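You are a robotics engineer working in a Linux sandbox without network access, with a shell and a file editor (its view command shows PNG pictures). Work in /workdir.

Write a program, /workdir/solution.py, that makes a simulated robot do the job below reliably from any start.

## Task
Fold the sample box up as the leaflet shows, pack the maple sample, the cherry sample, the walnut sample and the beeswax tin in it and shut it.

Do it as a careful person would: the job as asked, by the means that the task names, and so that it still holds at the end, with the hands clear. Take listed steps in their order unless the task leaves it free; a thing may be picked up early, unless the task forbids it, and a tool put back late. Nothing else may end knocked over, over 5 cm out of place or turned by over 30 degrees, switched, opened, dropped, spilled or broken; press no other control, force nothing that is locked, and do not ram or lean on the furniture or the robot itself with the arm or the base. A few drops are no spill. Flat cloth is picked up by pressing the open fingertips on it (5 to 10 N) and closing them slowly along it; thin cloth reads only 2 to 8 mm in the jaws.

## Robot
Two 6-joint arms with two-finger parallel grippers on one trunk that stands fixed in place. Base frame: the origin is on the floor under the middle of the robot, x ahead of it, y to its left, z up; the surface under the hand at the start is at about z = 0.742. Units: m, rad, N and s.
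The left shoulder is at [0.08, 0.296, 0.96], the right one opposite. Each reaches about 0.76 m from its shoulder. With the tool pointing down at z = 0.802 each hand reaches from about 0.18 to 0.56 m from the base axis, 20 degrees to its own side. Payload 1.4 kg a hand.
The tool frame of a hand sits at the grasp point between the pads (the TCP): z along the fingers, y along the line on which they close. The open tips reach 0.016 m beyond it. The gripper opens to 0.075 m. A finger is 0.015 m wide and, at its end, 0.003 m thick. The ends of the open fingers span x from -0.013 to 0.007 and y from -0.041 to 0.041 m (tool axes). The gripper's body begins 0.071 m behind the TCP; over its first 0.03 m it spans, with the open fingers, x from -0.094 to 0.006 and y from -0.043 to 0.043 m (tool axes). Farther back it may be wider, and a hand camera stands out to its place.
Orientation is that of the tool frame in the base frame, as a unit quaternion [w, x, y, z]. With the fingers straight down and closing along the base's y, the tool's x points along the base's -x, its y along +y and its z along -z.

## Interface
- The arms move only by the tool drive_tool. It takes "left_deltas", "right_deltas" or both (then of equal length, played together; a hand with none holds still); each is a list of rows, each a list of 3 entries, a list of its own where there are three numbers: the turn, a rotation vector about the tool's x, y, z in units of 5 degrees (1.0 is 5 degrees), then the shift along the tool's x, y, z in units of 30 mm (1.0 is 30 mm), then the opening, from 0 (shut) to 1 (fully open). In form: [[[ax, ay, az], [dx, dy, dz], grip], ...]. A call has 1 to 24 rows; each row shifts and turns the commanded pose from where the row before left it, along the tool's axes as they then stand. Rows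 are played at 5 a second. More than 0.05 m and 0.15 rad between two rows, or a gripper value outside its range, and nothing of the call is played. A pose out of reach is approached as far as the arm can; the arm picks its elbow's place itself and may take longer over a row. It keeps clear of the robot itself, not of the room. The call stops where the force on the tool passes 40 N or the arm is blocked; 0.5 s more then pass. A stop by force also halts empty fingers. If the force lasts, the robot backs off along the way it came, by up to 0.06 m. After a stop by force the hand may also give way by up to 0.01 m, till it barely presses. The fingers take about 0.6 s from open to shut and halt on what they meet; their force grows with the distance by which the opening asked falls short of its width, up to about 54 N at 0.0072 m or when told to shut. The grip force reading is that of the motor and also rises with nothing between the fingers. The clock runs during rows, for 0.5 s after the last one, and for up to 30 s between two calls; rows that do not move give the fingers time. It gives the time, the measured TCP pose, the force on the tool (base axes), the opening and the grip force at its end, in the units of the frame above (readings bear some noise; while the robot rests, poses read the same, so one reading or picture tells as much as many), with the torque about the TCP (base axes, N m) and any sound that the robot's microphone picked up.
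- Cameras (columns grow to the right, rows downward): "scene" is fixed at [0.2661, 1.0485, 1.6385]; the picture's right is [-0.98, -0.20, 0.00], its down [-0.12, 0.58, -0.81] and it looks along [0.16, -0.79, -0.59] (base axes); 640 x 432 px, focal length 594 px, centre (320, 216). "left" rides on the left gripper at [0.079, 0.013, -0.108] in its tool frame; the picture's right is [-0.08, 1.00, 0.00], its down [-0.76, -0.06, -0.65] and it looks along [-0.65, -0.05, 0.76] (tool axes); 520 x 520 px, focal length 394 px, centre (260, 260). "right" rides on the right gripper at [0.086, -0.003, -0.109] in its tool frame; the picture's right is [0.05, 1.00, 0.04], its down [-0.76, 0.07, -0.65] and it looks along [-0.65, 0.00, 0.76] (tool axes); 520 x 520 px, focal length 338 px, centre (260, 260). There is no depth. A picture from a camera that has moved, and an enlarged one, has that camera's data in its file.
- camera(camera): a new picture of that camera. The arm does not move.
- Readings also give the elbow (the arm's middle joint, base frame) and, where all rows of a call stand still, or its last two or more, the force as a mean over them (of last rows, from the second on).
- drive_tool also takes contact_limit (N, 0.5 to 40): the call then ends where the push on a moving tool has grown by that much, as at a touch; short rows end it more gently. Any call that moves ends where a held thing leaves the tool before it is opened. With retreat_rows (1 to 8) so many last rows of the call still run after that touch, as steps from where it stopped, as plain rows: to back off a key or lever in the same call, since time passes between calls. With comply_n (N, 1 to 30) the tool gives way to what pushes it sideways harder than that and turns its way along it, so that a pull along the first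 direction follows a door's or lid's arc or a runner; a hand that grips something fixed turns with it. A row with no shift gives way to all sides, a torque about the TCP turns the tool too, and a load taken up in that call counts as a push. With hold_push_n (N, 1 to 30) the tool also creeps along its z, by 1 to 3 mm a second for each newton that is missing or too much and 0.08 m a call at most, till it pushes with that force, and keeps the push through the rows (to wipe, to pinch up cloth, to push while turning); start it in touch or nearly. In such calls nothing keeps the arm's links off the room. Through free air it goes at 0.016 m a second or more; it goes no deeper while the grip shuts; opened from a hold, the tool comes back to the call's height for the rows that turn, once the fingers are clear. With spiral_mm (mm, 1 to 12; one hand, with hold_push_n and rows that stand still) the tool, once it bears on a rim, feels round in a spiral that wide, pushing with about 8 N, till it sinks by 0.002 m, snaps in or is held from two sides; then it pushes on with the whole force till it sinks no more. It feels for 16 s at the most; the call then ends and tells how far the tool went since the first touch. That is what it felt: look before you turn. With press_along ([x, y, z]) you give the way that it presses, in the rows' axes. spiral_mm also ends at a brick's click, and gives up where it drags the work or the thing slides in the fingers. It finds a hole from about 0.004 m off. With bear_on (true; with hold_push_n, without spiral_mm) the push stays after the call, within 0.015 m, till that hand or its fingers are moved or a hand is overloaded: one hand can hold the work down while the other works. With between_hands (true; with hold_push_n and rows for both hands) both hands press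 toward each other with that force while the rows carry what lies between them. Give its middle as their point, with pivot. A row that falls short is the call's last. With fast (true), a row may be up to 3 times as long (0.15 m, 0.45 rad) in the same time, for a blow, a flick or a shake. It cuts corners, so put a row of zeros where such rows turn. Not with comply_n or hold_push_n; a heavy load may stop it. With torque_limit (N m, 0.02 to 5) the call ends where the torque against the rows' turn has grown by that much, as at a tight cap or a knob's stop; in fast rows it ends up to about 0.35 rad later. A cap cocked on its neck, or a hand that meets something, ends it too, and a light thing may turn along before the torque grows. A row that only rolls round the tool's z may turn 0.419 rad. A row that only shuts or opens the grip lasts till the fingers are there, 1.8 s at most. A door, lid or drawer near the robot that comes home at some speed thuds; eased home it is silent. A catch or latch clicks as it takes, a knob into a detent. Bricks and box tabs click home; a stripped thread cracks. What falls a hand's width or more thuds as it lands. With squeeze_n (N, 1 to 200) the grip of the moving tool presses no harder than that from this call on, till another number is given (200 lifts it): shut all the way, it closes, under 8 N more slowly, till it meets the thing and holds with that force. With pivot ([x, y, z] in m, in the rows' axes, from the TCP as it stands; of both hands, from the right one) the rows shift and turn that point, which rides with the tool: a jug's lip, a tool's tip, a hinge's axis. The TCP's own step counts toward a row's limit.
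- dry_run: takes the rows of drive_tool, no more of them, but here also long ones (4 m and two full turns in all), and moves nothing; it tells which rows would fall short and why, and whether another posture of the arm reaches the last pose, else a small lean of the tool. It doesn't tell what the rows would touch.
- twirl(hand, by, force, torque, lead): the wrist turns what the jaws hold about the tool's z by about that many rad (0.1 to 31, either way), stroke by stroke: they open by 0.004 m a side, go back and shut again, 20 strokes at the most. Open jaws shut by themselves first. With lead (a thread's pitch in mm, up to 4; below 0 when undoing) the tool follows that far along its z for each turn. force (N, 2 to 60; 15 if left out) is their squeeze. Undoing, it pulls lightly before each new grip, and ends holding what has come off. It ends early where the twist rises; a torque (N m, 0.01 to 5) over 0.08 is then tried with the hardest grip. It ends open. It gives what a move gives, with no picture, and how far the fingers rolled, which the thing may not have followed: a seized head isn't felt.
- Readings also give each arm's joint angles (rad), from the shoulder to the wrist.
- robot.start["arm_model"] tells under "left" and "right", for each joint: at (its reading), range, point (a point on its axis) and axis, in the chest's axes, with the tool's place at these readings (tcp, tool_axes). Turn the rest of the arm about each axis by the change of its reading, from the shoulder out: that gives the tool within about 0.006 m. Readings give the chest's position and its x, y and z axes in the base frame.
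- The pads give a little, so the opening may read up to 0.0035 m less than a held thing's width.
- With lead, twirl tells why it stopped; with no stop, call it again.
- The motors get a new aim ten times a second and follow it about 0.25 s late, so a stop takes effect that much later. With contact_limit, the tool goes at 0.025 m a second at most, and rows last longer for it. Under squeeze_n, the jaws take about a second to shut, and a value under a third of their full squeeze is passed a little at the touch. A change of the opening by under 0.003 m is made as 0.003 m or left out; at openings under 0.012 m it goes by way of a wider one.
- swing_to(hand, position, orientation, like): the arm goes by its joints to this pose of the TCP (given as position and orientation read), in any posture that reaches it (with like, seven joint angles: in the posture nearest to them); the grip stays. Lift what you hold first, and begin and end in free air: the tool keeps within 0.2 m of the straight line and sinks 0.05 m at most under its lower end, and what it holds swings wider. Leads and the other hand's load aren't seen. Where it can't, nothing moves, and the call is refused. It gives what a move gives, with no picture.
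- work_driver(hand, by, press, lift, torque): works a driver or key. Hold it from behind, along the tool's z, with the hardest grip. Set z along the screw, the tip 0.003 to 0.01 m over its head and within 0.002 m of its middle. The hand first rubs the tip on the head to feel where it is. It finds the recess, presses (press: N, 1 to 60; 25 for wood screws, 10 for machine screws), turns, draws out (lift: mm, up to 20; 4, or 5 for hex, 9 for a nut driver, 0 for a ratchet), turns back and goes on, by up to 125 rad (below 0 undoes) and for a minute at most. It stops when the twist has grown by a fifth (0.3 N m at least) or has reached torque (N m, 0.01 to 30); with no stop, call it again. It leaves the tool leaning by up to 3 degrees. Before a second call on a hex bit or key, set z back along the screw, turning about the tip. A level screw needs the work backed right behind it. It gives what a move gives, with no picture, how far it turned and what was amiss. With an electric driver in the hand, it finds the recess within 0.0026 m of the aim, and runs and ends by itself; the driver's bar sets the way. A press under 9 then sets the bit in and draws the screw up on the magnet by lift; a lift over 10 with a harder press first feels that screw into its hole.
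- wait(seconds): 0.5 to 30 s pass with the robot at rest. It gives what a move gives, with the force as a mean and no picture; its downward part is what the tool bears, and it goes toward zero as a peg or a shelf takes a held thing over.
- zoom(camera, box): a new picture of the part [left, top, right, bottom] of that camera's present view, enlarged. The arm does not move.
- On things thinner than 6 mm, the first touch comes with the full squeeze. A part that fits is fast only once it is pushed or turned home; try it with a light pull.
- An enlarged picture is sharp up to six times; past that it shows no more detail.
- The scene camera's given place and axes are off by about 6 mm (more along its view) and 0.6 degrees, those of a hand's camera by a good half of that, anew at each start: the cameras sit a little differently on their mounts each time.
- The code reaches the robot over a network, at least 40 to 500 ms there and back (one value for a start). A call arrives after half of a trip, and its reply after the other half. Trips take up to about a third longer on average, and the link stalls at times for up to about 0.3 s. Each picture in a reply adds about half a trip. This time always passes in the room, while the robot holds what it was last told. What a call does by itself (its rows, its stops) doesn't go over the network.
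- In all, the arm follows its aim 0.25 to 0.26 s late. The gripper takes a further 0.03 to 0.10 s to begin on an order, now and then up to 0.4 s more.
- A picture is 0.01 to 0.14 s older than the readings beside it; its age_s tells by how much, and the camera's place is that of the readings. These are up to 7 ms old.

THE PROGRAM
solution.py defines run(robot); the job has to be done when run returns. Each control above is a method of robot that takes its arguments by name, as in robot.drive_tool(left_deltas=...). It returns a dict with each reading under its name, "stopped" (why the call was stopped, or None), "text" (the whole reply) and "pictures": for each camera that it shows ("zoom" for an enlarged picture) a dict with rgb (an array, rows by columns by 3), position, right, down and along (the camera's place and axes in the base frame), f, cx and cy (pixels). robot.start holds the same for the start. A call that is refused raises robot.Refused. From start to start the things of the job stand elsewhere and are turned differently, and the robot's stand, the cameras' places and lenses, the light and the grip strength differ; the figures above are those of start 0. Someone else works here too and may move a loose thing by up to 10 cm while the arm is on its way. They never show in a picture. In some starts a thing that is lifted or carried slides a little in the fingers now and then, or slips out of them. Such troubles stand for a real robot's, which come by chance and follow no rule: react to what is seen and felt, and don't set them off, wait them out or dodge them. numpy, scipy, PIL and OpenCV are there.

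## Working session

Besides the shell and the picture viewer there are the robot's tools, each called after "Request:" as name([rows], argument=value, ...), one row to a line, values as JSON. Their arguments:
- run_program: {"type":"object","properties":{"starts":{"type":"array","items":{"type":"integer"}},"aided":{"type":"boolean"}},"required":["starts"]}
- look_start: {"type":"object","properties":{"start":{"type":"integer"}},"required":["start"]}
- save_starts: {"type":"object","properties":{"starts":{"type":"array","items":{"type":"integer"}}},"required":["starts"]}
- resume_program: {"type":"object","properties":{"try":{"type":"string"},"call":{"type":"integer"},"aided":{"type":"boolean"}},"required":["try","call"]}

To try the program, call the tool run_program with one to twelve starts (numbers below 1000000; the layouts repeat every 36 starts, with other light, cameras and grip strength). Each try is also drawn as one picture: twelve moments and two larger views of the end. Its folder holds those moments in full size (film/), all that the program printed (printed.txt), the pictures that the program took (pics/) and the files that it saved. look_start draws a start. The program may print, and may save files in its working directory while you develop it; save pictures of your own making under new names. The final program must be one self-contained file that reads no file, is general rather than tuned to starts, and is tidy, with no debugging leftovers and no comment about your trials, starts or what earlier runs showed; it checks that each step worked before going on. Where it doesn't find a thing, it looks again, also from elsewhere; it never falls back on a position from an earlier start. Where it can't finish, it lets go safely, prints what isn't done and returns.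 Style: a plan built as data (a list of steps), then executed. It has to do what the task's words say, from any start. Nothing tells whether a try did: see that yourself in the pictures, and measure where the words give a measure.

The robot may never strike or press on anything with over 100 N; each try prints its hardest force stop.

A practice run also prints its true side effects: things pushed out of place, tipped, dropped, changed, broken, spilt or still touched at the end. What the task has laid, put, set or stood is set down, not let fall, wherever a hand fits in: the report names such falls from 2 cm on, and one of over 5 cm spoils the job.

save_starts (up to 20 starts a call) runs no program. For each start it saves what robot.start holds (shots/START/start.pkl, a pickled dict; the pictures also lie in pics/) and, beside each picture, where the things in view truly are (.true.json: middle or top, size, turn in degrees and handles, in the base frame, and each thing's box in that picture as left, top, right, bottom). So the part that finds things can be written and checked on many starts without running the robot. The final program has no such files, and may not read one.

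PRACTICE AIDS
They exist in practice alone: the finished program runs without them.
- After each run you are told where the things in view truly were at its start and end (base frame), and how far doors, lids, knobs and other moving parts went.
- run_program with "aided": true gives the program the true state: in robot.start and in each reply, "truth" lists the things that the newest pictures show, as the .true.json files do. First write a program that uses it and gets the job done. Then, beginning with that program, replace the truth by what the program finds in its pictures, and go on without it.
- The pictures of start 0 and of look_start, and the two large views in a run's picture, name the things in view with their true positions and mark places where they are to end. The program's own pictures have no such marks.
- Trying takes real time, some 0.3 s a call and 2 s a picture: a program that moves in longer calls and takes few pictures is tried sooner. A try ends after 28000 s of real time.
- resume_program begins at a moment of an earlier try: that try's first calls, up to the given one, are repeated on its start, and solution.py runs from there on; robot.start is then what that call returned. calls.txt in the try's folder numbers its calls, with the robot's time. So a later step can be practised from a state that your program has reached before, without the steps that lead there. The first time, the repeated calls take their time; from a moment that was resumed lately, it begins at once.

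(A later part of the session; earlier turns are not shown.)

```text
truly, parts that move: sample box right side turns from 90 (shut) to 0 (open) degrees: 0 at the start, 0 to 150.8 on the way, 90.1 at the end; sample box right back ear turns from 90 (shut) to 0 (open) degrees: 0 at the start, -44.6 to 168.2 on the way, 89.5 at the end; sample box back wall turns from 90 (shut) to 0 (open) degrees: -0 at the start, -9.6 to 90.5 on the way, 87.7 at the end; sample box inner wall turns from 90 (shut) to 0 (open) degrees: -0 at the start, -0.1 to 106.4 on the way, 94.4 at the end; sample box right front ear turns from 90 (shut) to 0 (open) degrees: -0 at the start, -36.9 to 168.4 on the way, 89.6 at the end; sample box wall top turns from 90 (shut) to 0 (open) degrees: -0 at the start, -0.2 to 98.4 on the way, 84.9 at the end; sample box front wall turns from 90 (shut) to 0 (open) degrees: -0 at the start, -0.1 to 90.6 on the way, 89.5 at the end; sample box right lid wing turns from 90 (shut) to 0 (open) degrees: 0 at the start, 0 to 172 on the way, 92.2 at the end
lfe=89.6 lf=84.9 rbe=89.5 rfe=89.6 rlw=92.2 rs=90.1 wt=84.9 box [0.39, 0.005, 0.736] -179.0 tilt 0

start 108: the program ran to its end; ended at 1604 s after 753 calls; force stops 0; side effects: none; picture: runs/136_start108/film.png
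truly, at the start (base frame, m): sample box middle [0.548, -0.035, 0.744], turned 151.0 degrees; maple sample middle [0.414, 0.133, 0.752], turned -87.0 degrees; sample box inside top [0.547, -0.036, 0.745], turned 151.0 degrees; cherry sample middle [0.438, 0.342, 0.752], turned -145.0 degrees; walnut sample middle [0.603, 0.371, 0.752], turned 125.0 degrees; beeswax tin middle [0.511, -0.494, 0.752], turned -151.0 degrees; sample box right lid wing middle [0.346, -0.165, 0.744], turned to 0.0 degrees (shut 90.0, open 0.0); sample box right back ear middle [0.389, -0.068, 0.744], turned to 0.0 degrees (shut 90.0, open 0.0); sample box right front ear middle [0.495, 0.119, 0.744], turned to -0.0 degrees (shut 90.0, open 0.0); sample box right side middle [0.442, 0.026, 0.744], turned to 0.0 degrees (shut 90.0, open 0.0); sample box lid middle [0.445, -0.217, 0.744], turned to 0.0 degrees (shut 90.0, open 0.0); sample box lid flap middle [0.397, -0.302, 0.744], turned to 0.0 degrees (shut 90.0, open 0.0); sample box back wall middle [0.495, -0.128, 0.744], turned to -0.0 degrees (shut 90.0, open 0.0); sample box front wall middle [0.601, 0.059, 0.744], turned to -0.0 degrees (shut 90.0, open 0.0); sample box wall top middle [0.615, 0.084, 0.744], turned to -0.0 degrees (shut 90.0, open 0.0); sample box left lid wing middle [0.541, -0.275, 0.744], turned to 0.0 degrees (shut 90.0, open 0.0)
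truly, at the end (base frame, m): sample box middle [0.444, -0.005, 0.744], turned 178.0 degrees; sample box right front ear middle [0.379, 0.076, 0.77], turned to 89.6 degrees (shut 90.0, open 0.0); sample box wall top middle [0.447, 0.074, 0.796], turned to 79.4 degrees (shut 90.0, open 0.0); sample box back wall middle [0.442, -0.087, 0.77], turned to 87.7 degrees (shut 90.0, open 0.0); sample box front wall middle [0.447, 0.077, 0.77], turned to 89.5 degrees (shut 90.0, open 0.0); sample box inner wall middle [0.446, 0.07, 0.771], turned to 99.6 degrees (shut 90.0, open 0.0); sample box right lid wing middle [0.353, -0.007, 0.772], turned to 92.1 degrees (shut 90.0, open 0.0); sample box right side middle [0.348, -0.002, 0.77], turned to 89.8 degrees (shut 90.0, open 0.0); sample box lid flap middle [0.446, 0.065, 0.767], turned to 85.0 degrees (shut 90.0, open 0.0)
truly, parts that move: sample box right lid wing turns from 90 (shut) to 0 (open) degrees: 0 at the start, 0 to 172 on the way, 92.1 at the end; sample box right back ear turns from 90 (shut) to 0 (open) degrees: 0 at the start, -75.4 to 170.3 on the way, 89.5 at the end; sample box right front ear turns from 90 (shut) to 0 (open) degrees: -0 at the start, -72.6 to 169.2 on the way, 89.6 at the end; sample box right side turns from 90 (shut) to 0 (open) degrees: 0 at the start, 0 to 160.2 on the way, 89.8 at the end; sample box lid turns from 90 (shut) to 0 (open) degrees: 0 at the start, -1.4 to 94.8 on the way, 94.8 at the end; sample box lid flap turns from 90 (shut) to 0 (open) degrees: 0 at the start, 0 to 99.7 on the way, 85 at the end; sample box back wall turns from 90 (shut) to 0 (open) degrees: -0 at the start, -1.8 to 90.6 on the way, 87.7 at the end; sample box front wall turns from 90 (shut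) to 0 (open) degrees: -0 at the start, -0.1 to 90.7 on the way, 89.5 at the end
5 iw=99.6 lf=85 rbe=89.5 rfe=89.6 rlw=92.1 rs=89.8 wt=79.4 box [0.444, -0.005, 0.744] 178.0 tilt 0

start 117: the program ran to its end; ended at 1384 s after 768 calls; force stops 1, the hardest at 40 N; side effects: none; picture: runs/136_start117/film.png
truly, at the start (base frame, m): sample box middle [0.469, 0.008, 0.748], turned 172.0 degrees; maple sample middle [0.337, 0.336, 0.756], turned -100.0 degrees; sample box inside top [0.469, 0.006, 0.749], turned 172.0 degrees; cherry sample middle [0.575, 0.427, 0.756], turned 56.0 degrees; walnut sample middle [0.643, 0.282, 0.756], turned 99.0 degrees; beeswax tin middle [0.491, -0.358, 0.756], turned -74.0 degrees; sample box right front ear middle [0.364, 0.131, 0.748], turned to -0.0 degrees (shut 90.0, open 0.0); sample box lid flap middle [0.426, -0.296, 0.748], turned to 0.0 degrees (shut 90.0, open 0.0); sample box inner wall middle [0.492, 0.171, 0.748], turned to -0.0 degrees (shut 90.0, open 0.0); sample box wall top middle [0.488, 0.142, 0.748], turned to -0.0 degrees (shut 90.0, open 0.0); sample box right lid wing middle [0.329, -0.187, 0.748], turned to 0.0 degrees (shut 90.0, open 0.0); sample box front wall middle [0.484, 0.114, 0.748], turned to -0.0 degrees (shut 90.0, open 0.0); sample box right side middle [0.348, 0.025, 0.748], turned to 0.0 degrees (shut 90.0, open 0.0); sample box lid middle [0.44, -0.199, 0.748], turned to 0.0 degrees (shut 90.0, open 0.0); sample box left lid wing middle [0.55, -0.218, 0.748], turned to 0.0 degrees (shut 90.0, open 0.0); sample box left front ear middle [0.605, 0.097, 0.748], turned to -0.0 degrees (shut 90.0, open 0.0)
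truly, at the end (base frame, m): sample box middle [0.393, -0.007, 0.748], turned -178.0 degrees; maple sample middle [0.363, 0.037, 0.759], turned 1.0 degrees; sample box right front ear middle [0.324, 0.069, 0.773], turned to 89.6 degrees (shut 90.0, open 0.0); sample box wall top middle [0.39, 0.071, 0.799], turned to 82.3 degrees (shut 90.0, open 0.0); sample box back wall middle [0.395, -0.09, 0.773], turned to 87.6 degrees (shut 90.0, open 0.0); sample box front wall middle [0.39, 0.075, 0.773], turned to 89.6 degrees (shut 90.0, open 0.0); sample box inner wall middle [0.391, 0.068, 0.775], turned to 98.0 degrees (shut 90.0, open 0.0); sample box lid flap middle [0.391, 0.063, 0.776], turned to 85.6 degrees (shut 90.0, open 0.0); sample box right lid wing middle [0.301, -0.014, 0.778], turned to 91.1 degrees (shut 90.0, open 0.0); sample box right side middle [0.296, -0.01, 0.773], turned to 90.7 degrees (shut 90.0, open 0.0); sample box lid middle [0.393, -0.014, 0.798], turned to 92.9 degrees (shut 90.0, open 0.0)
truly, parts that move: sample box right front ear turns from 90 (shut) to 0 (open) degrees: -0 at the start, -39.2 to 168.4 on the way, 89.6 at the end; sample box lid flap turns from 90 (shut) to 0 (open) degrees: 0 at the start, 0 to 97.9 on the way, 85.6 at the end; sample box inner wall turns from 90 (shut) to 0 (open) degrees: -0 at the start, -0 to 110.4 on the way, 98 at the end; sample box wall top turns from 90 (shut) to 0 (open) degrees: -0 at the start, -0 to 98.4 on the way, 82.3 at the end; sample box right lid wing turns from 90 (shut) to 0 (open) degrees: 0 at the start, -0.1 to 172 on the way, 91.1 at the end; sample box front wall turns from 90 (shut) to 0 (open) degrees: -0 at the start, -0.1 to 90.6 on the way, 89.6 at the end; sample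 box right side turns from 90 (shut) to 0 (open) degrees: 0 at the start, 0 to 151.3 on the way, 90.7 at the end; sample box lid turns from 90 (shut) to 0 (open) degrees: 0 at the start, -4 to 92.9 on the way, 92.9 at the end
d=92.9 lf=85.6 rbe=89.5 rfe=89.6 rlw=91.1 rs=90.7 wt=82.3 box [0.393, -0.007, 0.748] -178.0 tilt 0
```

```bash
cd /workdir && ./outs 'Trouble|TROUBLE|GAVE UP$|ALL DONE|Error' | cut -c1-200; awk 'NR%8==0' /tmp/mem.txt | cut -c1-100
```

```text
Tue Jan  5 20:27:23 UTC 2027
== /workdir/runs/136_start102
ALL DONE bw=87.7 fw=89.5 iw=97.1 lfe=89.6 lf=85 rbe=89.5 rfe=89.6 rlw=92.4 rs=89.7 wt=82 box [0.398, 0.012, 0.737] 179.0 tilt 0
== /workdir/runs/136_start103
ALL DONE bw=87.5 fw=89.5 iw=96.8 lid=92.8 lf=86.1 rbe=89.5 rfe=89.6 rlw=91.3 rs=90.1 wt=83.2 box [0.4, -0.002, 0.744] -178.0 tilt 0
== /workdir/runs/136_start104
ALL DONE bw=87.7 fw=89.5 iw=95.8 lbe=89.5 lfe=89.6 llw=91.3 ls=90.4 lf=85 rfe=89.6 wt=83.3 box [0.396, -0.014, 0.745] 3.0 tilt 0
== /workdir/runs/136_start105
ALL DONE bw=87.7 fw=89.5 iw=94.2 lfe=89.6 lf=85 rbe=89.5 rfe=89.6 rlw=93.1 rs=90.1 wt=84.9 box [0.392, 0.0, 0.741] -179.0 tilt 0
== /workdir/runs/136_start106
Trouble at the step 'pack the beeswax tin': the beeswax tin doesn't go down to its place.
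   TROUBLE at call 663 pack>put bw=11.1 fw=89.5 iw=94.2 lbe=91 lfe=89.6 ls=91.4 rbe=91.4 rfe=89.6 rs=90.5 wt=85 box [0.394, -0.002, 0.741] 179.0 tilt 0
ALL DONE bw=87.7 fw=89.5 iw=94.6 lfe=89.6 lf=83.6 rbe=89.5 rfe=89.6 rlw=91.5 rs=90.5 wt=85.7 box [0.392, -0.001, 0.741] 180.0 tilt 0
== /workdir/runs/136_start107
ALL DONE bw=87.7 fw=89.5 iw=94.4 lfe=89.6 lf=84.9 rbe=89.5 rfe=89.6 rlw=92.2 rs=90.1 wt=84.9 box [0.39, 0.005, 0.736] -179.0 tilt 0
== /workdir/runs/136_start108
ALL DONE bw=87.7 fw=89.5 iw=99.6 lf=85 rbe=89.5 rfe=89.6 rlw=92.1 rs=89.8 wt=79.4 box [0.444, -0.005, 0.744] 178.0 tilt 0
== /workdir/runs/136_start117
ALL DONE bw=87.6 fw=89.6 iw=98 lid=92.9 lf=85.6 rbe=89.5 rfe=89.6 rlw=91.1 rs=90.7 wt=82.3 box [0.393, -0.007, 0.748] -178.0 tilt 0
== /workdir/runs/136_start85
ALL DONE bw=87.7 fw=89.5 iw=96.7 lbe=89.5 lf=85 rbe=89.5 rfe=89.6 rlw=92.3 rs=90.4 wt=82.5 box [0.382, 0.002, 0.74] 180.0 tilt 0
== /workdir/runs/136_start92
ALL DONE bw=87.7 fw=89.6 iw=99.9 lbe=89.5 lf=85 rbe=89.5 rfe=89.6 rlw=91.5 rs=90.9 wt=79.2 box [0.389, -0.007, 0.744] -178.0 tilt 0
== /workdir/runs/136_start95
Trouble at the step 'fold up the near side': the jaws get no hold of the near side.
   TROUBLE at call 149 prise>bite rs=9.6 box [0.431, 0.074, 0.742] -178.0 tilt 0
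ALL DONE bw=87.7 fw=89.6 iw=100.1 lid=94.8 lf=85 rbe=89.5 rfe=89.6 rlw=89.8 rs=89.7 wt=79 box [0.394, -0.009, 0.742] -178.0 tilt 0
== /workdir/runs/136_start99
Trouble at the step 'set the things to pack aside': an arm was stopped on its way.
   TROUBLE at call 66 clear_bench>take>travel>swing>play  box [0.387, 0.259, 0.739] -176.0 tilt 0
ALL DONE bw=87.7 fw=89.5 iw=93.9 lfe=89.6 lf=84.9 rbe=89.5 rfe=89.6 rlw=89.2 rs=90.3 wt=85.2 box [0.397, 0.006, 0.739] 175.0 tilt 0
19:59:55 avail 1776 9 6 110 6 115 6 110 6 111 6 109 6 183 6 109 6 109 6 190 6 6 189 178 6 190
20:03:57 avail 2129 9 7 116 7 117 7 119 7 114 7 115 7 117 7 116 7 112 7 104 7 7 104 110 7 107
20:07:59 avail 2103 9 7 118 7 119 7 121 7 116 7 116 7 119 7 118 7 115 7 108 7 7 111 111 7 109
20:12:01 avail 2075 9 7 120 7 121 7 123 7 119 7 118 7 121 7 121 7 117 7 113 7 7 113 114 7 111
20:16:02 avail 2018 9 7 124 7 123 7 125 7 120 7 120 7 122 7 122 7 118 7 122 7 7 122 126 7 124
20:20:03 avail 1965 9 7 126 7 125 7 128 7 124 7 123 7 123 7 125 7 122 7 125 7 7 124 128 7 126
20:24:05 avail 1954 9 7 119 7 117 7 139 7 122 7 119 7 123 7 127 7 121 7 131 7 7 115 132 7 121
```

```bash
cd /workdir && for d in runs/136_start*; do echo -n "${d#runs/136_start} $(grep 'took walnut' $d/printed.txt | tail -1 | awk '{print $5}') "; grep "  items" $d/printed.txt | tail -1 | sed -E 's/ +/ /g; s/ want.*//'; done; ./seg 136_106 17.0 21.0 170 | grep -v -E "MOVE|station|STEP" | head -50; ./seg 136_99 1.0 1.2 200 | head -12
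```

```text
102 40.1  items [('map', 26, -43, 10, -1), ('che', 31, -2, 10, -1), ('wal', -2, 56, 10, -1), ('bee', -52, -14, 11, -6)]
103 41.2  items [('map', 28, -41, 11, -2), ('che', 27, 1, 11, -2), ('wal', -1, 55, 11, 0), ('bee', -50, -14, 12, 89)]
104 41.4  items [('map', 30, -41, 10, 0), ('che', 28, 0, 10, 0), ('wal', 2, 56, 10, 0), ('bee', -52, -12, 12, 63)]
105 40.9  items [('map', 32, -40, 10, 0), ('che', 31, 1, 10, 0), ('wal', 3, 56, 10, 0), ('bee', -56, -14, 11, 31)]
106 42.3  items [('map', 28, -44, 10, 0), ('che', 28, -1, 10, 1), ('wal', -2, 54, 10, 0), ('bee', -55, -14, 11, -81)]
107 41.6  items [('map', 28, -44, 11, -3), ('che', 31, -2, 11, -3), ('wal', 1, 54, 11, 0), ('bee', -52, -16, 11, -86)]
108 37.4  items [('map', 36, -42, 11, -1), ('che', 34, -4, 11, -1), ('wal', 6, 54, 11, -1), ('bee', -51, -16, 11, -32)]
117 42.5  items [('map', 29, -43, 11, -1), ('che', 25, 0, 11, -1), ('wal', 0, 55, 11, 0), ('bee', -56, -10, 11, -14)]
85 42.7  items [('map', 28, -41, 11, -2), ('che', 25, 3, 11, -2), ('wal', -2, 55, 11, 0), ('bee', -57, -12, 11, -58)]
92 40.0  items [('map', 29, -41, 11, -2), ('che', 28, -1, 11, -2), ('wal', -1, 53, 11, 0), ('bee', -53, -13, 12, -40)]
95 38.9  items [('map', 35, -41, 11, -2), ('che', 33, -1, 11, -2), ('wal', 2, 54, 11, -1), ('bee', -53, -15, 12, -55)]
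99 37.0  items [('map', 32, -41, 10, -2), ('che', 32, -4, 10, -2), ('wal', 4, 57, 10, 0), ('bee', -54, -15, 11, -63)]
 left cost 9 room 0.90 at (18 -392 6) lean 10 z (16 -6) q (-10 34 98 56 96 -36) q3>63 
 seen cherry sample [0.2 1. ] 0.07 104.0
 seen maple sample [-0.3 -0.1] 0.16 105.0
 took maple sample gap 42.3 [-1.9 -0.6 5.6]
 [599] watch fit 344/387 moved [2. 1.] 0.1 err [ 1. -0. 0.] tilt 0
 put l aim [ 26.2 -33.9 9.3] is [ 25.8 -31.4 7.6] F [-1.3 1.3 0.1] push [-0.1 -0.3 0.7] g42.3
 sights maple sample q 1.00 [ 26.7 -32.7] [ 2.3 -0.2 -0.1]
 items [('map', 28, -32, 10, 0), ('che', 21, -486, 7, 1), ('wal', -127, -464, 7, 0), ('bee', -117, 452, 8, -75)] want [[29, -33], [29, 18], [0, 52], [-56, -15]]
 DONE (29 s) bw=11.1 fw=89.5 iw=94.2 lbe=93.1 lfe=89.6 ls=91.4 rbe=91.7 rfe=89.6 rs=90.5 wt=85 tilt 0
 left cost 0 room 1.00 at (24 -486 4) lean 0 z (0 0) q (-28 32 101 47 91 -34) q3>63 
 seen cherry sample [1.4 0.9] 0.29 104.0
 took cherry sample gap 42.3 [-0.2 -2.4 2.4]
 [614] watch fit 409/478 moved [0. 1.] 0.3 err [ 0. -3. 0.] tilt 0
 put l aim [26.8 17.2 4.3] is [28.6 21.1 5.6] F [-3.5 2.5 0.6] push [-0.2 -0.3 -0.1] g42.3
 sights cherry sample q 1.00 [27.9 18.5] [ 1.1 -0. 0. ]
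 items [('map', 28, -32, 10, 0), ('che', 30, 22, 10, 0), ('wal', -127, -464, 7, 0), ('bee', -117, 452, 8, -75)] want [[29, -33], [29, 18], [0, 52], [-56, -15]]
 DONE (24 s) bw=11.1 fw=89.5 iw=94.2 lbe=93.1 lfe=89.6 ls=91.4 rbe=91.7 rfe=89.6 rs=90.5 wt=85 tilt 0
 left cost 21 room 0.84 at (29 51 9) lean 0 z (0 0) q (46 59 51 70 90 40) q3>51 
 [625] watch fit 351/437 moved [ 0. -0.] 0.1 err [ 1. -3. 0.] tilt 0
 pushed l aim [28.8 23.5 12. ] is [29.2 26.2 9.1] F [-7. 6.9 -2. ] push [-0.4 -0.3 0.7] g0.0
 [632] packed: bw=11.1 fw=89.5 iw=94.2 lbe=93.1 ls=91.4 lid=2.6 rbe=91.7 rfe=89.6 rs=90.5 wt=85 tilt 0
 items [('map', 27, -41, 10, -1), ('che', 27, 2, 10, -1), ('wal', -127, -464, 7, 0), ('bee', -117, 452, 8, -75)] want [[29, -33], [29, 18], [0, 52], [-56, -15]]
 DONE (13 s) bw=11.1 fw=89.5 iw=94.2 lbe=93.1 ls=91.4 lid=2.6 rbe=91.7 rfe=89.6 rs=90.5 wt=85 tilt 0
 left cost 10 room 1.00 at (-124 -462 7) lean 20 z (-34 -0) q (-21 37 96 29 84 -26) q3>71 
 seen walnut sample [2.8 1.1] 0.55 105.0
 took walnut sample gap 42.3 [ 0.4 -0.7 6.7]
 [642] watch fit 316/379 moved [1. 1.] -0.1 err [ 1. -2. 0.] tilt 0
 put l aim [-1.1 51.8 8.7] is [-0.6 53.2 7.6] F [-0.6 0.7 1.2] push [-0.1 -0. 0.2] g42.3
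 sights walnut sample q 0.96 [-2.2 54.4] [ 2.2 -2.3 1. ]
 items [('map', 28, -44, 10, 1), ('che', 27, -1, 10, 0), ('wal', -2, 54, 10, 0), ('bee', -117, 452, 8, -75)] want [[29, -33], [29, 18], [0, 52], [-56, -15]]
 DONE (25 s) bw=11.1 fw=89.5 iw=94.2 lbe=91 ls=91.4 lid=2.6 rbe=91.4 rfe=89.6 rs=90.5 wt=85 tilt 0
 right cost 10 room 1.00 at (-113 451 7) lean 20 z (-18 29) q (-13 39 92 38 104 43) q3>65 
 on card beeswax tin 0 0 1.0
 right cost 10 room 1.00 at (-65 407 7) lean 20 z (17 30) q (-7 48 76 68 108 113) q3>65 
 seen beeswax tin [-3.7 -3. ] 0.44 48.0
 took beeswax tin gap 50.1 [-1.8 -0.4 5.3]
 [661] watch fit 340/402 moved [-1. -0.] -0.0 err [ 1. -2. 0.] tilt 0
 put r aim [-56.8 -13.5 5.3] is [-59.7 -16.2 17.4] F [0.4 0.3 3.7] push [-0.8 -0.2 -3.8] g50.1
Trouble at the step 'pack the beeswax tin': the beeswax tin doesn't go down to its place.
 TROUBLE at call 663 pack>put bw=11.1 fw=89.5 iw=94.2 lbe=91 lfe=89.6 ls=91.4 rbe=91.4 rfe=89.6 rs=90.5 wt=85 tilt 0
 put r aim [-62.5 409. 3.6] is [-61.5 410. 8. ] F [0.8 0.4 3.4] push [-0.3 -0. -1.9] g50.1
 left cost 24 room 1.00 at (106 -58 221) lean 20 z (-24 25) q (47 3 101 55 90 -6) q3>101 
 [682] watch fit 597/744 moved [1. 0.] 0.2 err [ 1. -2. 0.] tilt 0
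 right cost 11 room 1.00 at (-61 410 5) lean 20 z (-34 -0) q (-19 24 118 22 83 -20) q3>65 
 seen beeswax tin [3.3 5.5] 0.48 51.0
 took beeswax tin gap 50.1 [ 1. -0.9 5.7]
 [692] watch fit 338/403 moved [ 0. -1.] -0.1 err [ 1. -2. 0.] tilt 0
 put r aim [-58.7 -15.4 6. ] is [-57.5 -15.5 6.5] F [-2.3 -2.8 2.4] push [-0.3 -0.1 -0.4] g50.1
 sights beeswax tin q 1.00 [-56.9 -13.3] [ 0.6 -1.7 0. ]
 items [('map', 28, -44, 10, 0), ('che', 28, -1, 10, 1), ('wal', -2, 54, 10, 0), ('bee', -55, -14, 11, -81)] want [[28, -33], [28, 18], [0, 52], [-56, -15]]
MOVE 1.0 clear_bench call 58
 right cost 46 room 1.00 at (-16 362 4) lean 0 z (0 0) q (26 42 85 56 89 114) q3>85 
 seen beeswax tin [-0.3 -1. ] 0.40 51.0
 took beeswax tin gap 50.2 [-1.8 -2.6 2.6]
 [65] stopped in row 5 (right hand): the held thing left the tool; the commanded pose is now the measured one
Trouble at the step 'set the things to pack aside': an arm was stopped on its way.
 TROUBLE at call 66 clear_bench>take>travel>swing>play tilt 0
 left cost 14 room 1.00 at (70 1 164) lean 0 z (0 0) q (13 7 110 61 92 -5) q3>110 
 [80] watch fit 629/646 moved [1. 1.] -0.1 err [-1. 2. 1.] tilt 0
MOVE 1.1 clear_bench call 80
 right cost 46 room 1.00 at (2 546 4) lean 0 z (0 0) q (4 35 98 51 89 -58) q3>94 
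 seen beeswax tin [30. 81.6] 0.39 51.0
```

```bash
cd /workdir && ./final && cmp solution.py final_136.py; grep -n "print(\|open(\|pickle\|truth\|#" solution.py | grep -v "# ---" | cut -c1-170
```

```text
2798 lines; longest 166 unused ['__lt__']
369:# Kinds of error between an arm's readings and its true place: slots and usual size.
1024:# The blank in mm; u across, v toward the lid. Name: (parent, point on the crease, way out from it, outline).
1702:# Where the base lies for the work: how far toward the front's hand, least distance from the robot,
1703:# and how much table there has to be round some points of its middle line, given by how far they lie toward the lid.
1706:# Angles of back wall and lid as both are lifted by their free edge.
2700:                print(f"Trouble at the step '{words}': {trouble}.")
2732:# Each step: what it does, then its moves, each a method with its arguments. A move whose work is done already is passed over.
2794:            print("Not done: " + "; ".join(step[0] for step in PLAN[number:]) + ".")
2797:        print("The box is folded, packed and shut.")
```

Request:
run_program(starts=[109,110,111,112,113,114,115,116,118,119,120,121])

```text
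start 109: the program ran to its end; ended at 1408 s after 757 calls; force stops 0; side effects: none; picture: runs/137_start109/film.png
truly, at the start (base frame, m): sample box middle [0.441, 0.011, 0.735], turned 159.0 degrees; maple sample middle [0.341, 0.362, 0.742], turned -137.0 degrees; sample box inside top [0.44, 0.009, 0.736], turned 159.0 degrees; cherry sample middle [0.42, 0.3, 0.742], turned -104.0 degrees; walnut sample middle [0.519, 0.299, 0.742], turned 38.0 degrees; beeswax tin middle [0.442, -0.401, 0.743], turned 145.0 degrees; sample box right front ear middle [0.366, 0.155, 0.735], turned to -0.0 degrees (shut 90.0, open 0.0); sample box inner wall middle [0.5, 0.164, 0.735], turned to -0.0 degrees (shut 90.0, open 0.0); sample box wall top middle [0.49, 0.137, 0.735], turned to -0.0 degrees (shut 90.0, open 0.0); sample box front wall middle [0.48, 0.111, 0.735], turned to -0.0 degrees (shut 90.0, open 0.0); sample box lid flap middle [0.33, -0.275, 0.735], turned to 0.0 degrees (shut 90.0, open 0.0); sample box right side middle [0.327, 0.055, 0.735], turned to 0.0 degrees (shut 90.0, open 0.0); sample box lid middle [0.365, -0.185, 0.735], turned to 0.0 degrees (shut 90.0, open 0.0); sample box left lid wing middle [0.468, -0.228, 0.735], turned to 0.0 degrees (shut 90.0, open 0.0); sample box left front ear middle [0.593, 0.067, 0.735], turned to -0.0 degrees (shut 90.0, open 0.0); sample box right lid wing middle [0.26, -0.147, 0.735], turned to 0.0 degrees (shut 90.0, open 0.0)
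truly, at the end (base frame, m): sample box middle [0.402, 0.006, 0.735], turned 177.0 degrees; sample box right front ear middle [0.339, 0.088, 0.76], turned to 89.6 degrees (shut 90.0, open 0.0); sample box wall top middle [0.406, 0.084, 0.786], turned to 85.9 degrees (shut 90.0, open 0.0); sample box front wall middle [0.407, 0.088, 0.76], turned to 89.5 degrees (shut 90.0, open 0.0); sample box inner wall middle [0.406, 0.081, 0.761], turned to 93.2 degrees (shut 90.0, open 0.0); sample box back wall middle [0.397, -0.077, 0.76], turned to 87.7 degrees (shut 90.0, open 0.0); sample box lid flap middle [0.406, 0.076, 0.758], turned to 84.9 degrees (shut 90.0, open 0.0); sample box right side middle [0.306, 0.012, 0.76], turned to 90.4 degrees (shut 90.0, open 0.0); sample box right lid wing middle [0.31, 0.007, 0.762], turned to 91.7 degrees (shut 90.0, open 0.0); sample box lid middle [0.401, -0.001, 0.782], turned to 94.8 degrees (shut 90.0, open 0.0)
truly, parts that move: sample box right front ear turns from 90 (shut) to 0 (open) degrees: -0 at the start, -39.6 to 169.5 on the way, 89.6 at the end; sample box inner wall turns from 90 (shut) to 0 (open) degrees: -0 at the start, -0 to 110.3 on the way, 93.2 at the end; sample box wall top turns from 90 (shut) to 0 (open) degrees: -0 at the start, -0 to 98.4 on the way, 85.9 at the end; sample box front wall turns from 90 (shut) to 0 (open) degrees: -0 at the start, -1 to 90.5 on the way, 89.5 at the end; sample box lid flap turns from 90 (shut) to 0 (open) degrees: 0 at the start, 0 to 94.6 on the way, 84.9 at the end; sample box right side turns from 90 (shut) to 0 (open) degrees: 0 at the start, 0 to 151.4 on the way, 90.4 at the end; sample box lid turns from 90 (shut) to 0 (open) degrees: 0 at the start, -2.6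 to 94.8 on the way, 94.8 at the end; sample box left lid wing turns from 90 (shut) to 0 (open) degrees: 0 at the start, 0 to 172 on the way, 91.2 at the end
Trouble at the step 'fold up the far side': the far side stays flat.
The box is folded, packed and shut.

start 110: the program ran to its end; ended at 910 s after 408 calls; force stops 0; side effects: none; picture: runs/137_start110/film.png
truly, at the start (base frame, m): sample box middle [0.441, -0.019, 0.737], turned -159.0 degrees; maple sample middle [0.522, 0.287, 0.744], turned 90.0 degrees; sample box inside top [0.442, -0.02, 0.739], turned -159.0 degrees; cherry sample middle [0.386, 0.282, 0.744], turned -52.0 degrees; walnut sample middle [0.685, 0.321, 0.744], turned 93.0 degrees; beeswax tin middle [0.312, -0.243, 0.745], turned -84.0 degrees; sample box right side middle [0.327, -0.062, 0.737], turned to 0.0 degrees (shut 90.0, open 0.0); sample box right back ear middle [0.365, -0.162, 0.737], turned to 0.0 degrees (shut 90.0, open 0.0); sample box inner wall middle [0.383, 0.135, 0.737], turned to -0.0 degrees (shut 90.0, open 0.0); sample box right front ear middle [0.289, 0.039, 0.737], turned to -0.0 degrees (shut 90.0, open 0.0); sample box wall top middle [0.393, 0.109, 0.737], turned to -0.0 degrees (shut 90.0, open 0.0); sample box back wall middle [0.479, -0.119, 0.737], turned to -0.0 degrees (shut 90.0, open 0.0); sample box front wall middle [0.403, 0.082, 0.737], turned to -0.0 degrees (shut 90.0, open 0.0); sample box right lid wing middle [0.412, -0.257, 0.737], turned to 0.0 degrees (shut 90.0, open 0.0); sample box left front ear middle [0.517, 0.125, 0.737], turned to -0.0 degrees (shut 90.0, open 0.0); sample box lid middle [0.515, -0.214, 0.737], turned to 0.0 degrees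 (shut 90.0, open 0.0)
truly, at the end (base frame, m): sample box middle [0.441, -0.019, 0.737], turned -159.0 degrees; maple sample middle [0.498, 0.324, 0.755], turned 85.0 degrees; sample box inside top [0.442, -0.02, 0.739], turned -159.0 degrees; cherry sample middle [0.335, 0.344, 0.744], turned 0.0 degrees; walnut sample middle [0.685, 0.321, 0.744], turned 93.0 degrees; beeswax tin middle [0.285, -0.391, 0.745], turned -84.0 degrees; sample box right lid wing middle [0.412, -0.257, 0.737], turned to 0.0 degrees (shut 90.0, open 0.0); sample box right back ear middle [0.365, -0.162, 0.737], turned to 0.0 degrees (shut 90.0, open 0.0); sample box inner wall middle [0.383, 0.135, 0.737], turned to -0.0 degrees (shut 90.0, open 0.0); sample box right front ear middle [0.289, 0.039, 0.737], turned to -0.0 degrees (shut 90.0, open 0.0); sample box right side middle [0.327, -0.062, 0.737], turned to 0.0 degrees (shut 90.0, open 0.0); sample box front wall middle [0.403, 0.082, 0.737], turned to -0.0 degrees (shut 90.0, open 0.0); sample box lid middle [0.515, -0.214, 0.737], turned to 0.0 degrees (shut 90.0, open 0.0); sample box lid flap middle [0.55, -0.306, 0.737], turned to 0.0 degrees (shut 90.0, open 0.0)
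truly, parts that move: sample box right side turns from 90 (shut) to 0 (open) degrees: 0 at the start, 0 to 0 on the way, 0 at the end; sample box right back ear turns from 90 (shut) to 0 (open) degrees: 0 at the start, 0 to 0 on the way, 0 at the end; sample box inner wall turns from 90 (shut) to 0 (open) degrees: -0 at the start, -0 to -0 on the way, -0 at the end; sample box right front ear turns from 90 (shut) to 0 (open) degrees: -0 at the start, -0 to -0 on the way, -0 at the end; sample box wall top turns from 90 (shut) to 0 (open) degrees: -0 at the start, -0 to -0 on the way, -0 at the end; sample box back wall turns from 90 (shut) to 0 (open) degrees: -0 at the start, -0 to -0 on the way, -0 at the end; sample box front wall turns from 90 (shut) to 0 (open) degrees: -0 at the start, -0 to -0 on the way, -0 at the end; sample box right lid wing turns from 90 (shut) to 0 (open) degrees: 0 at the start, 0 to 0 on the way, 0 at the end
Trouble at the step 'set the things to pack aside': the maple sample isn't found.
Trouble at the step 'set the things to pack aside': the maple sample isn't found.
Trouble at the step 'set the things to pack aside': the maple sample isn't found.
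Trouble at the step 'set the things to pack aside': the maple sample isn't found.
Trouble at the step 'set the things to pack aside': the maple sample isn't found.
Not done: set the things to pack aside; bring the blank within reach; measure the arms against the blank; fold up the near side; fold up the far side; start the front ears' creases; start the wall top's crease; turn in the front ears; roll the front wall over the ears and lock it; turn in the back ears; start the flap's crease; start the near wing's crease; start the far wing's crease; fold up the back wall; fold in the wings and the flap; lift the lid off the table; pack the maple sample; pack the cherry sample; pack the walnut sample; pack the beeswax tin; shut the lid.

start 111: the program ran to its end; ended at 1554 s after 719 calls; force stops 1, the hardest at 40 N; side effects: none; picture: runs/137_start111/film.png
truly, at the start (base frame, m): sample box middle [0.487, -0.193, 0.746], turned 19.0 degrees; maple sample middle [0.481, 0.333, 0.754], turned 123.0 degrees; sample box inside top [0.486, -0.191, 0.748], turned 19.0 degrees; cherry sample middle [0.578, 0.221, 0.754], turned -177.0 degrees; walnut sample middle [0.741, 0.145, 0.754], turned -32.0 degrees; beeswax tin middle [0.567, -0.548, 0.755], turned 15.0 degrees; sample box left side middle [0.371, -0.233, 0.746], turned to 0.0 degrees (shut 90.0, open 0.0); sample box left back ear middle [0.336, -0.132, 0.746], turned to 0.0 degrees (shut 90.0, open 0.0); sample box left front ear middle [0.406, -0.335, 0.746], turned to -0.0 degrees (shut 90.0, open 0.0); sample box back wall middle [0.452, -0.092, 0.746], turned to -0.0 degrees (shut 90.0, open 0.0); sample box left lid wing middle [0.312, -0.029, 0.746], turned to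 0.0 degrees (shut 90.0, open 0.0); sample box front wall middle [0.522, -0.295, 0.746], turned to -0.0 degrees (shut 90.0, open 0.0); sample box lid middle [0.418, 0.005, 0.746], turned to 0.0 degrees (shut 90.0, open 0.0); sample box wall top middle [0.531, -0.322, 0.746], turned to -0.0 degrees (shut 90.0, open 0.0); sample box inner wall middle [0.54, -0.349, 0.746], turned to -0.0 degrees (shut 90.0, open 0.0); sample box right side middle [0.602, -0.153, 0.746], turned to 0.0 degrees (shut 90.0, open 0.0)
truly, at the end (base frame, m): sample box middle [0.405, 0.002, 0.746], turned 2.0 degrees; maple sample middle [0.38, -0.046, 0.757], turned -178.0 degrees; sample box inside top [0.405, 0.004, 0.748], turned 2.0 degrees; cherry sample middle [0.377, -0.003, 0.757], turned -176.0 degrees; walnut sample middle [0.403, 0.053, 0.757], turned 4.0 degrees; beeswax tin middle [0.46, -0.017, 0.758], turned 49.0 degrees; sample box left back ear middle [0.334, 0.078, 0.772], turned to 89.5 degrees (shut 90.0, open 0.0); sample box left front ear middle [0.342, -0.079, 0.772], turned to 89.6 degrees (shut 90.0, open 0.0); sample box back wall middle [0.402, 0.085, 0.772], turned to 87.7 degrees (shut 90.0, open 0.0); sample box wall top middle [0.409, -0.076, 0.798], turned to 83.0 degrees (shut 90.0, open 0.0); sample box front wall middle [0.409, -0.08, 0.772], turned to 89.5 degrees (shut 90.0, open 0.0); sample box inner wall middle [0.409, -0.073, 0.773], turned to 96.2 degrees (shut 90.0, open 0.0); sample box lid flap middle [0.408, -0.068, 0.77], turned to 85.0 degrees (shut 90.0, open 0.0); sample box left lid wing middle [0.314, 0.003, 0.774], turned to 90.8 degrees (shut 90.0, open 0.0); sample box left side middle [0.309, -0.002, 0.772], turned to 89.9 degrees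 (shut 90.0, open 0.0); sample box right back ear middle [0.469, 0.083, 0.771], turned to 89.5 degrees (shut 90.0, open 0.0)
truly, parts that move: sample box left side turns from 90 (shut) to 0 (open) degrees: 0 at the start, 0 to 150.8 on the way, 89.9 at the end; sample box left back ear turns from 90 (shut) to 0 (open) degrees: 0 at the start, -44.4 to 168.4 on the way, 89.5 at the end; sample box left front ear turns from 90 (shut) to 0 (open) degrees: -0 at the start, -37.6 to 169.9 on the way, 89.6 at the end; sample box back wall turns from 90 (shut) to 0 (open) degrees: -0 at the start, -10.9 to 90.5 on the way, 87.7 at the end; sample box left lid wing turns from 90 (shut) to 0 (open) degrees: 0 at the start, 0 to 172 on the way, 90.8 at the end; sample box front wall turns from 90 (shut) to 0 (open) degrees: -0 at the start, -0 to 90.6 on the way, 89.5 at the end; sample box lid turns from 90 (shut) to 0 (open) degrees: 0 at the start, -4 to 94.8 on the way, 94.8 at the end; sample box wall top turns from 90 (shut) to 0 (open) degrees: -0 at the start, -0 to 98.3 on the way, 83 at the end
The box is folded, packed and shut.

start 112: the program ran to its end; ended at 1512 s after 740 calls; force stops 0; side effects: none; picture: runs/137_start112/film.png
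truly, at the start (base frame, m): sample box middle [0.48, -0.012, 0.737], turned -163.0 degrees; maple sample middle [0.266, 0.165, 0.745], turned -84.0 degrees; sample box inside top [0.481, -0.014, 0.738], turned -163.0 degrees; cherry sample middle [0.3, 0.355, 0.745], turned -38.0 degrees; walnut sample middle [0.53, 0.218, 0.745], turned 156.0 degrees; beeswax tin middle [0.499, -0.493, 0.746], turned -29.0 degrees; sample box right side middle [0.364, -0.048, 0.737], turned to 0.0 degrees (shut 90.0, open 0.0); sample box right back ear middle [0.395, -0.15, 0.737], turned to 0.0 degrees (shut 90.0, open 0.0); sample box inner wall middle [0.432, 0.145, 0.737], turned to -0.0 degrees (shut 90.0, open 0.0); sample box wall top middle [0.44, 0.118, 0.737], turned to -0.0 degrees (shut 90.0, open 0.0); sample box right front ear middle [0.332, 0.055, 0.737], turned to -0.0 degrees (shut 90.0, open 0.0); sample box front wall middle [0.449, 0.09, 0.737], turned to -0.0 degrees (shut 90.0, open 0.0); sample box right lid wing middle [0.436, -0.248, 0.737], turned to 0.0 degrees (shut 90.0, open 0.0); sample box back wall middle [0.512, -0.115, 0.737], turned to -0.0 degrees (shut 90.0, open 0.0); sample box left front ear middle [0.565, 0.127, 0.737], turned to -0.0 degrees (shut 90.0, open 0.0); sample box lid middle [0.542, -0.212, 0.737], turned to 0.0 degrees (shut 90.0, open 0.0)
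truly, at the end (base frame, m): sample box middle [0.401, -0.001, 0.737], turned 178.0 degrees; sample box right back ear middle [0.33, -0.077, 0.762], turned to 89.5 degrees (shut 90.0, open 0.0); sample box wall top middle [0.404, 0.077, 0.788], turned to 86.5 degrees (shut 90.0, open 0.0); sample box front wall middle [0.404, 0.081, 0.763], turned to 89.5 degrees (shut 90.0, open 0.0); sample box back wall middle [0.397, -0.084, 0.763], turned to 87.7 degrees (shut 90.0, open 0.0); sample box inner wall middle [0.404, 0.074, 0.763], turned to 92.7 degrees (shut 90.0, open 0.0); sample box lid flap middle [0.404, 0.069, 0.76], turned to 84.9 degrees (shut 90.0, open 0.0); sample box right side middle [0.304, 0.003, 0.763], turned to 90.3 degrees (shut 90.0, open 0.0); sample box right lid wing middle [0.309, -0.002, 0.765], turned to 92.4 degrees (shut 90.0, open 0.0); sample box lid middle [0.4, -0.008, 0.785], turned to 94.8 degrees (shut 90.0, open 0.0)
truly, parts that move: sample box right side turns from 90 (shut) to 0 (open) degrees: 0 at the start, 0 to 151.9 on the way, 90.3 at the end; sample box right back ear turns from 90 (shut) to 0 (open) degrees: 0 at the start, -48.8 to 166.5 on the way, 89.5 at the end; sample box inner wall turns from 90 (shut) to 0 (open) degrees: -0 at the start, -0.1 to 110.1 on the way, 92.7 at the end; sample box wall top turns from 90 (shut) to 0 (open) degrees: -0 at the start, -0 to 98.4 on the way, 86.5 at the end; sample box right front ear turns from 90 (shut) to 0 (open) degrees: -0 at the start, -40.3 to 171.5 on the way, 89.6 at the end; sample box front wall turns from 90 (shut) to 0 (open) degrees: -0 at the start, -0.6 to 90.6 on the way, 89.5 at the end; sample box right lid wing turns from 90 (shut) to 0 (open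) degrees: 0 at the start, 0 to 172 on the way, 92.4 at the end; sample box back wall turns from 90 (shut) to 0 (open) degrees: -0 at the start, -9.9 to 90.5 on the way, 87.7 at the end
Trouble at the step 'pack the beeswax tin': the beeswax tin doesn't go down to its place.
The box is folded, packed and shut.

start 113: the program ran to its end; ended at 1351 s after 741 calls; force stops 0; side effects: none; picture: runs/137_start113/film.png
truly, at the start (base frame, m): sample box middle [0.446, -0.059, 0.743], turned -162.0 degrees; sample box inside top [0.446, -0.06, 0.745], turned -162.0 degrees; cherry sample middle [0.323, 0.176, 0.751], turned 9.0 degrees; walnut sample middle [0.424, 0.234, 0.751], turned 70.0 degrees; beeswax tin middle [0.262, -0.392, 0.751], turned 32.0 degrees; sample box right side middle [0.33, -0.097, 0.743], turned to 0.0 degrees (shut 90.0, open 0.0); sample box right back ear middle [0.364, -0.199, 0.743], turned to 0.0 degrees (shut 90.0, open 0.0); sample box right front ear middle [0.296, 0.005, 0.743], turned to -0.0 degrees (shut 90.0, open 0.0); sample box back wall middle [0.48, -0.161, 0.743], turned to -0.0 degrees (shut 90.0, open 0.0); sample box front wall middle [0.412, 0.043, 0.743], turned to -0.0 degrees (shut 90.0, open 0.0); sample box wall top middle [0.403, 0.07, 0.743], turned to -0.0 degrees (shut 90.0, open 0.0); sample box right lid wing middle [0.407, -0.296, 0.743], turned to 0.0 degrees (shut 90.0, open 0.0); sample box inner wall middle [0.394, 0.097, 0.743], turned to -0.0 degrees (shut 90.0, open 0.0); sample box lid middle [0.512, -0.257, 0.743], turned to 0.0 degrees (shut 90.0, open 0.0); sample box left side middle [0.562, -0.02, 0.743], turned to 0.0 degrees (shut 90.0, open 0.0); sample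 box left back ear middle [0.595, -0.122, 0.743], turned to 0.0 degrees (shut 90.0, open 0.0)
truly, at the end (base frame, m): sample box back wall middle [0.39, -0.082, 0.769], turned to 87.7 degrees (shut 90.0, open 0.0); sample box wall top middle [0.4, 0.079, 0.795], turned to 82.1 degrees (shut 90.0, open 0.0); sample box front wall middle [0.4, 0.083, 0.769], turned to 89.5 degrees (shut 90.0, open 0.0); sample box inner wall middle [0.4, 0.076, 0.77], turned to 97.0 degrees (shut 90.0, open 0.0); sample box lid flap middle [0.399, 0.071, 0.767], turned to 85.0 degrees (shut 90.0, open 0.0); sample box right lid wing middle [0.304, 0.002, 0.771], turned to 93.9 degrees (shut 90.0, open 0.0); sample box right side middle [0.299, 0.007, 0.769], turned to 90.3 degrees (shut 90.0, open 0.0); sample box lid middle [0.395, -0.006, 0.791], turned to 94.8 degrees (shut 90.0, open 0.0)
truly, parts that move: sample box right side turns from 90 (shut) to 0 (open) degrees: 0 at the start, 0 to 151.2 on the way, 90.3 at the end; sample box right back ear turns from 90 (shut) to 0 (open) degrees: 0 at the start, -46.1 to 167.7 on the way, 89.5 at the end; sample box right front ear turns from 90 (shut) to 0 (open) degrees: -0 at the start, -37.2 to 168.2 on the way, 89.6 at the end; sample box back wall turns from 90 (shut) to 0 (open) degrees: -0 at the start, -10.6 to 90.5 on the way, 87.7 at the end; sample box front wall turns from 90 (shut) to 0 (open) degrees: -0 at the start, -0.1 to 90.6 on the way, 89.5 at the end; sample box wall top turns from 90 (shut) to 0 (open) degrees: -0 at the start, -0 to 98.4 on the way, 82.1 at the end; sample box right lid wing turns from 90 (shut) to 0 (open) degrees: 0 at the start, 0 to 172 on the way, 93.9 at the end; sample box inner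 wall turns from 90 (shut) to 0 (open) degrees: -0 at the start, -0 to 106.2 on the way, 97 at the end
The box is folded, packed and shut.

start 114: the program ran to its end; ended at 1401 s after 713 calls; force stops 0; side effects: none; picture: runs/137_start114/film.png
truly, at the start (base frame, m): sample box middle [0.48, 0.038, 0.739], turned -165.0 degrees; maple sample middle [0.328, 0.299, 0.746], turned 33.0 degrees; sample box inside top [0.481, 0.037, 0.741], turned -165.0 degrees; cherry sample middle [0.502, 0.32, 0.746], turned -165.0 degrees; walnut sample middle [0.244, 0.216, 0.746], turned 86.0 degrees; beeswax tin middle [0.456, -0.401, 0.748], turned 87.0 degrees; sample box inner wall middle [0.437, 0.197, 0.739], turned to -0.0 degrees (shut 90.0, open 0.0); sample box wall top middle [0.444, 0.17, 0.739], turned to -0.0 degrees (shut 90.0, open 0.0); sample box right side middle [0.362, 0.006, 0.739], turned to 0.0 degrees (shut 90.0, open 0.0); sample box front wall middle [0.452, 0.142, 0.739], turned to -0.0 degrees (shut 90.0, open 0.0); sample box right back ear middle [0.391, -0.097, 0.739], turned to 0.0 degrees (shut 90.0, open 0.0); sample box right front ear middle [0.334, 0.11, 0.739], turned to -0.0 degrees (shut 90.0, open 0.0); sample box left front ear middle [0.57, 0.174, 0.739], turned to -0.0 degrees (shut 90.0, open 0.0); sample box right lid wing middle [0.428, -0.196, 0.739], turned to 0.0 degrees (shut 90.0, open 0.0); sample box back wall middle [0.508, -0.065, 0.739], turned to -0.0 degrees (shut 90.0, open 0.0); sample box left side middle [0.598, 0.071, 0.739], turned to 0.0 degrees (shut 90.0, open 0.0)
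truly, at the end (base frame, m): sample box middle [0.396, -0.011, 0.739], turned -179.0 degrees; sample box right back ear middle [0.33, -0.091, 0.765], turned to 89.5 degrees (shut 90.0, open 0.0); sample box back wall middle [0.398, -0.093, 0.765], turned to 87.7 degrees (shut 90.0, open 0.0); sample box wall top middle [0.395, 0.068, 0.791], turned to 85.2 degrees (shut 90.0, open 0.0); sample box front wall middle [0.395, 0.071, 0.765], turned to 89.5 degrees (shut 90.0, open 0.0); sample box inner wall middle [0.395, 0.064, 0.766], turned to 94.0 degrees (shut 90.0, open 0.0); sample box right lid wing middle [0.304, -0.018, 0.767], turned to 89.5 degrees (shut 90.0, open 0.0); sample box right side middle [0.3, -0.013, 0.765], turned to 89.7 degrees (shut 90.0, open 0.0); sample box lid flap middle [0.395, 0.059, 0.763], turned to 85.0 degrees (shut 90.0, open 0.0); sample box lid middle [0.397, -0.018, 0.787], turned to 94.8 degrees (shut 90.0, open 0.0)
truly, parts that move: sample box inner wall turns from 90 (shut) to 0 (open) degrees: -0 at the start, -0 to 105.8 on the way, 94 at the end; sample box wall top turns from 90 (shut) to 0 (open) degrees: -0 at the start, -0 to 98.5 on the way, 85.2 at the end; sample box right side turns from 90 (shut) to 0 (open) degrees: 0 at the start, 0 to 151.3 on the way, 89.7 at the end; sample box front wall turns from 90 (shut) to 0 (open) degrees: -0 at the start, -1.6 to 90.6 on the way, 89.5 at the end; sample box right back ear turns from 90 (shut) to 0 (open) degrees: 0 at the start, -46.1 to 168.3 on the way, 89.5 at the end; sample box right front ear turns from 90 (shut) to 0 (open) degrees: -0 at the start, -38.8 to 169.5 on the way, 89.6 at the end; sample box left front ear turns from 90 (shut) to 0 (open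) degrees: -0 at the start, -72.7 to 166.9 on the way, 89.6 at the end; sample box right lid wing turns from 90 (shut) to 0 (open) degrees: 0 at the start, 0 to 172 on the way, 89.5 at the end
The box is folded, packed and shut.

start 115: the program ran to its end; ended at 1423 s after 728 calls; force stops 0; side effects: none; picture: runs/137_start115/film.png
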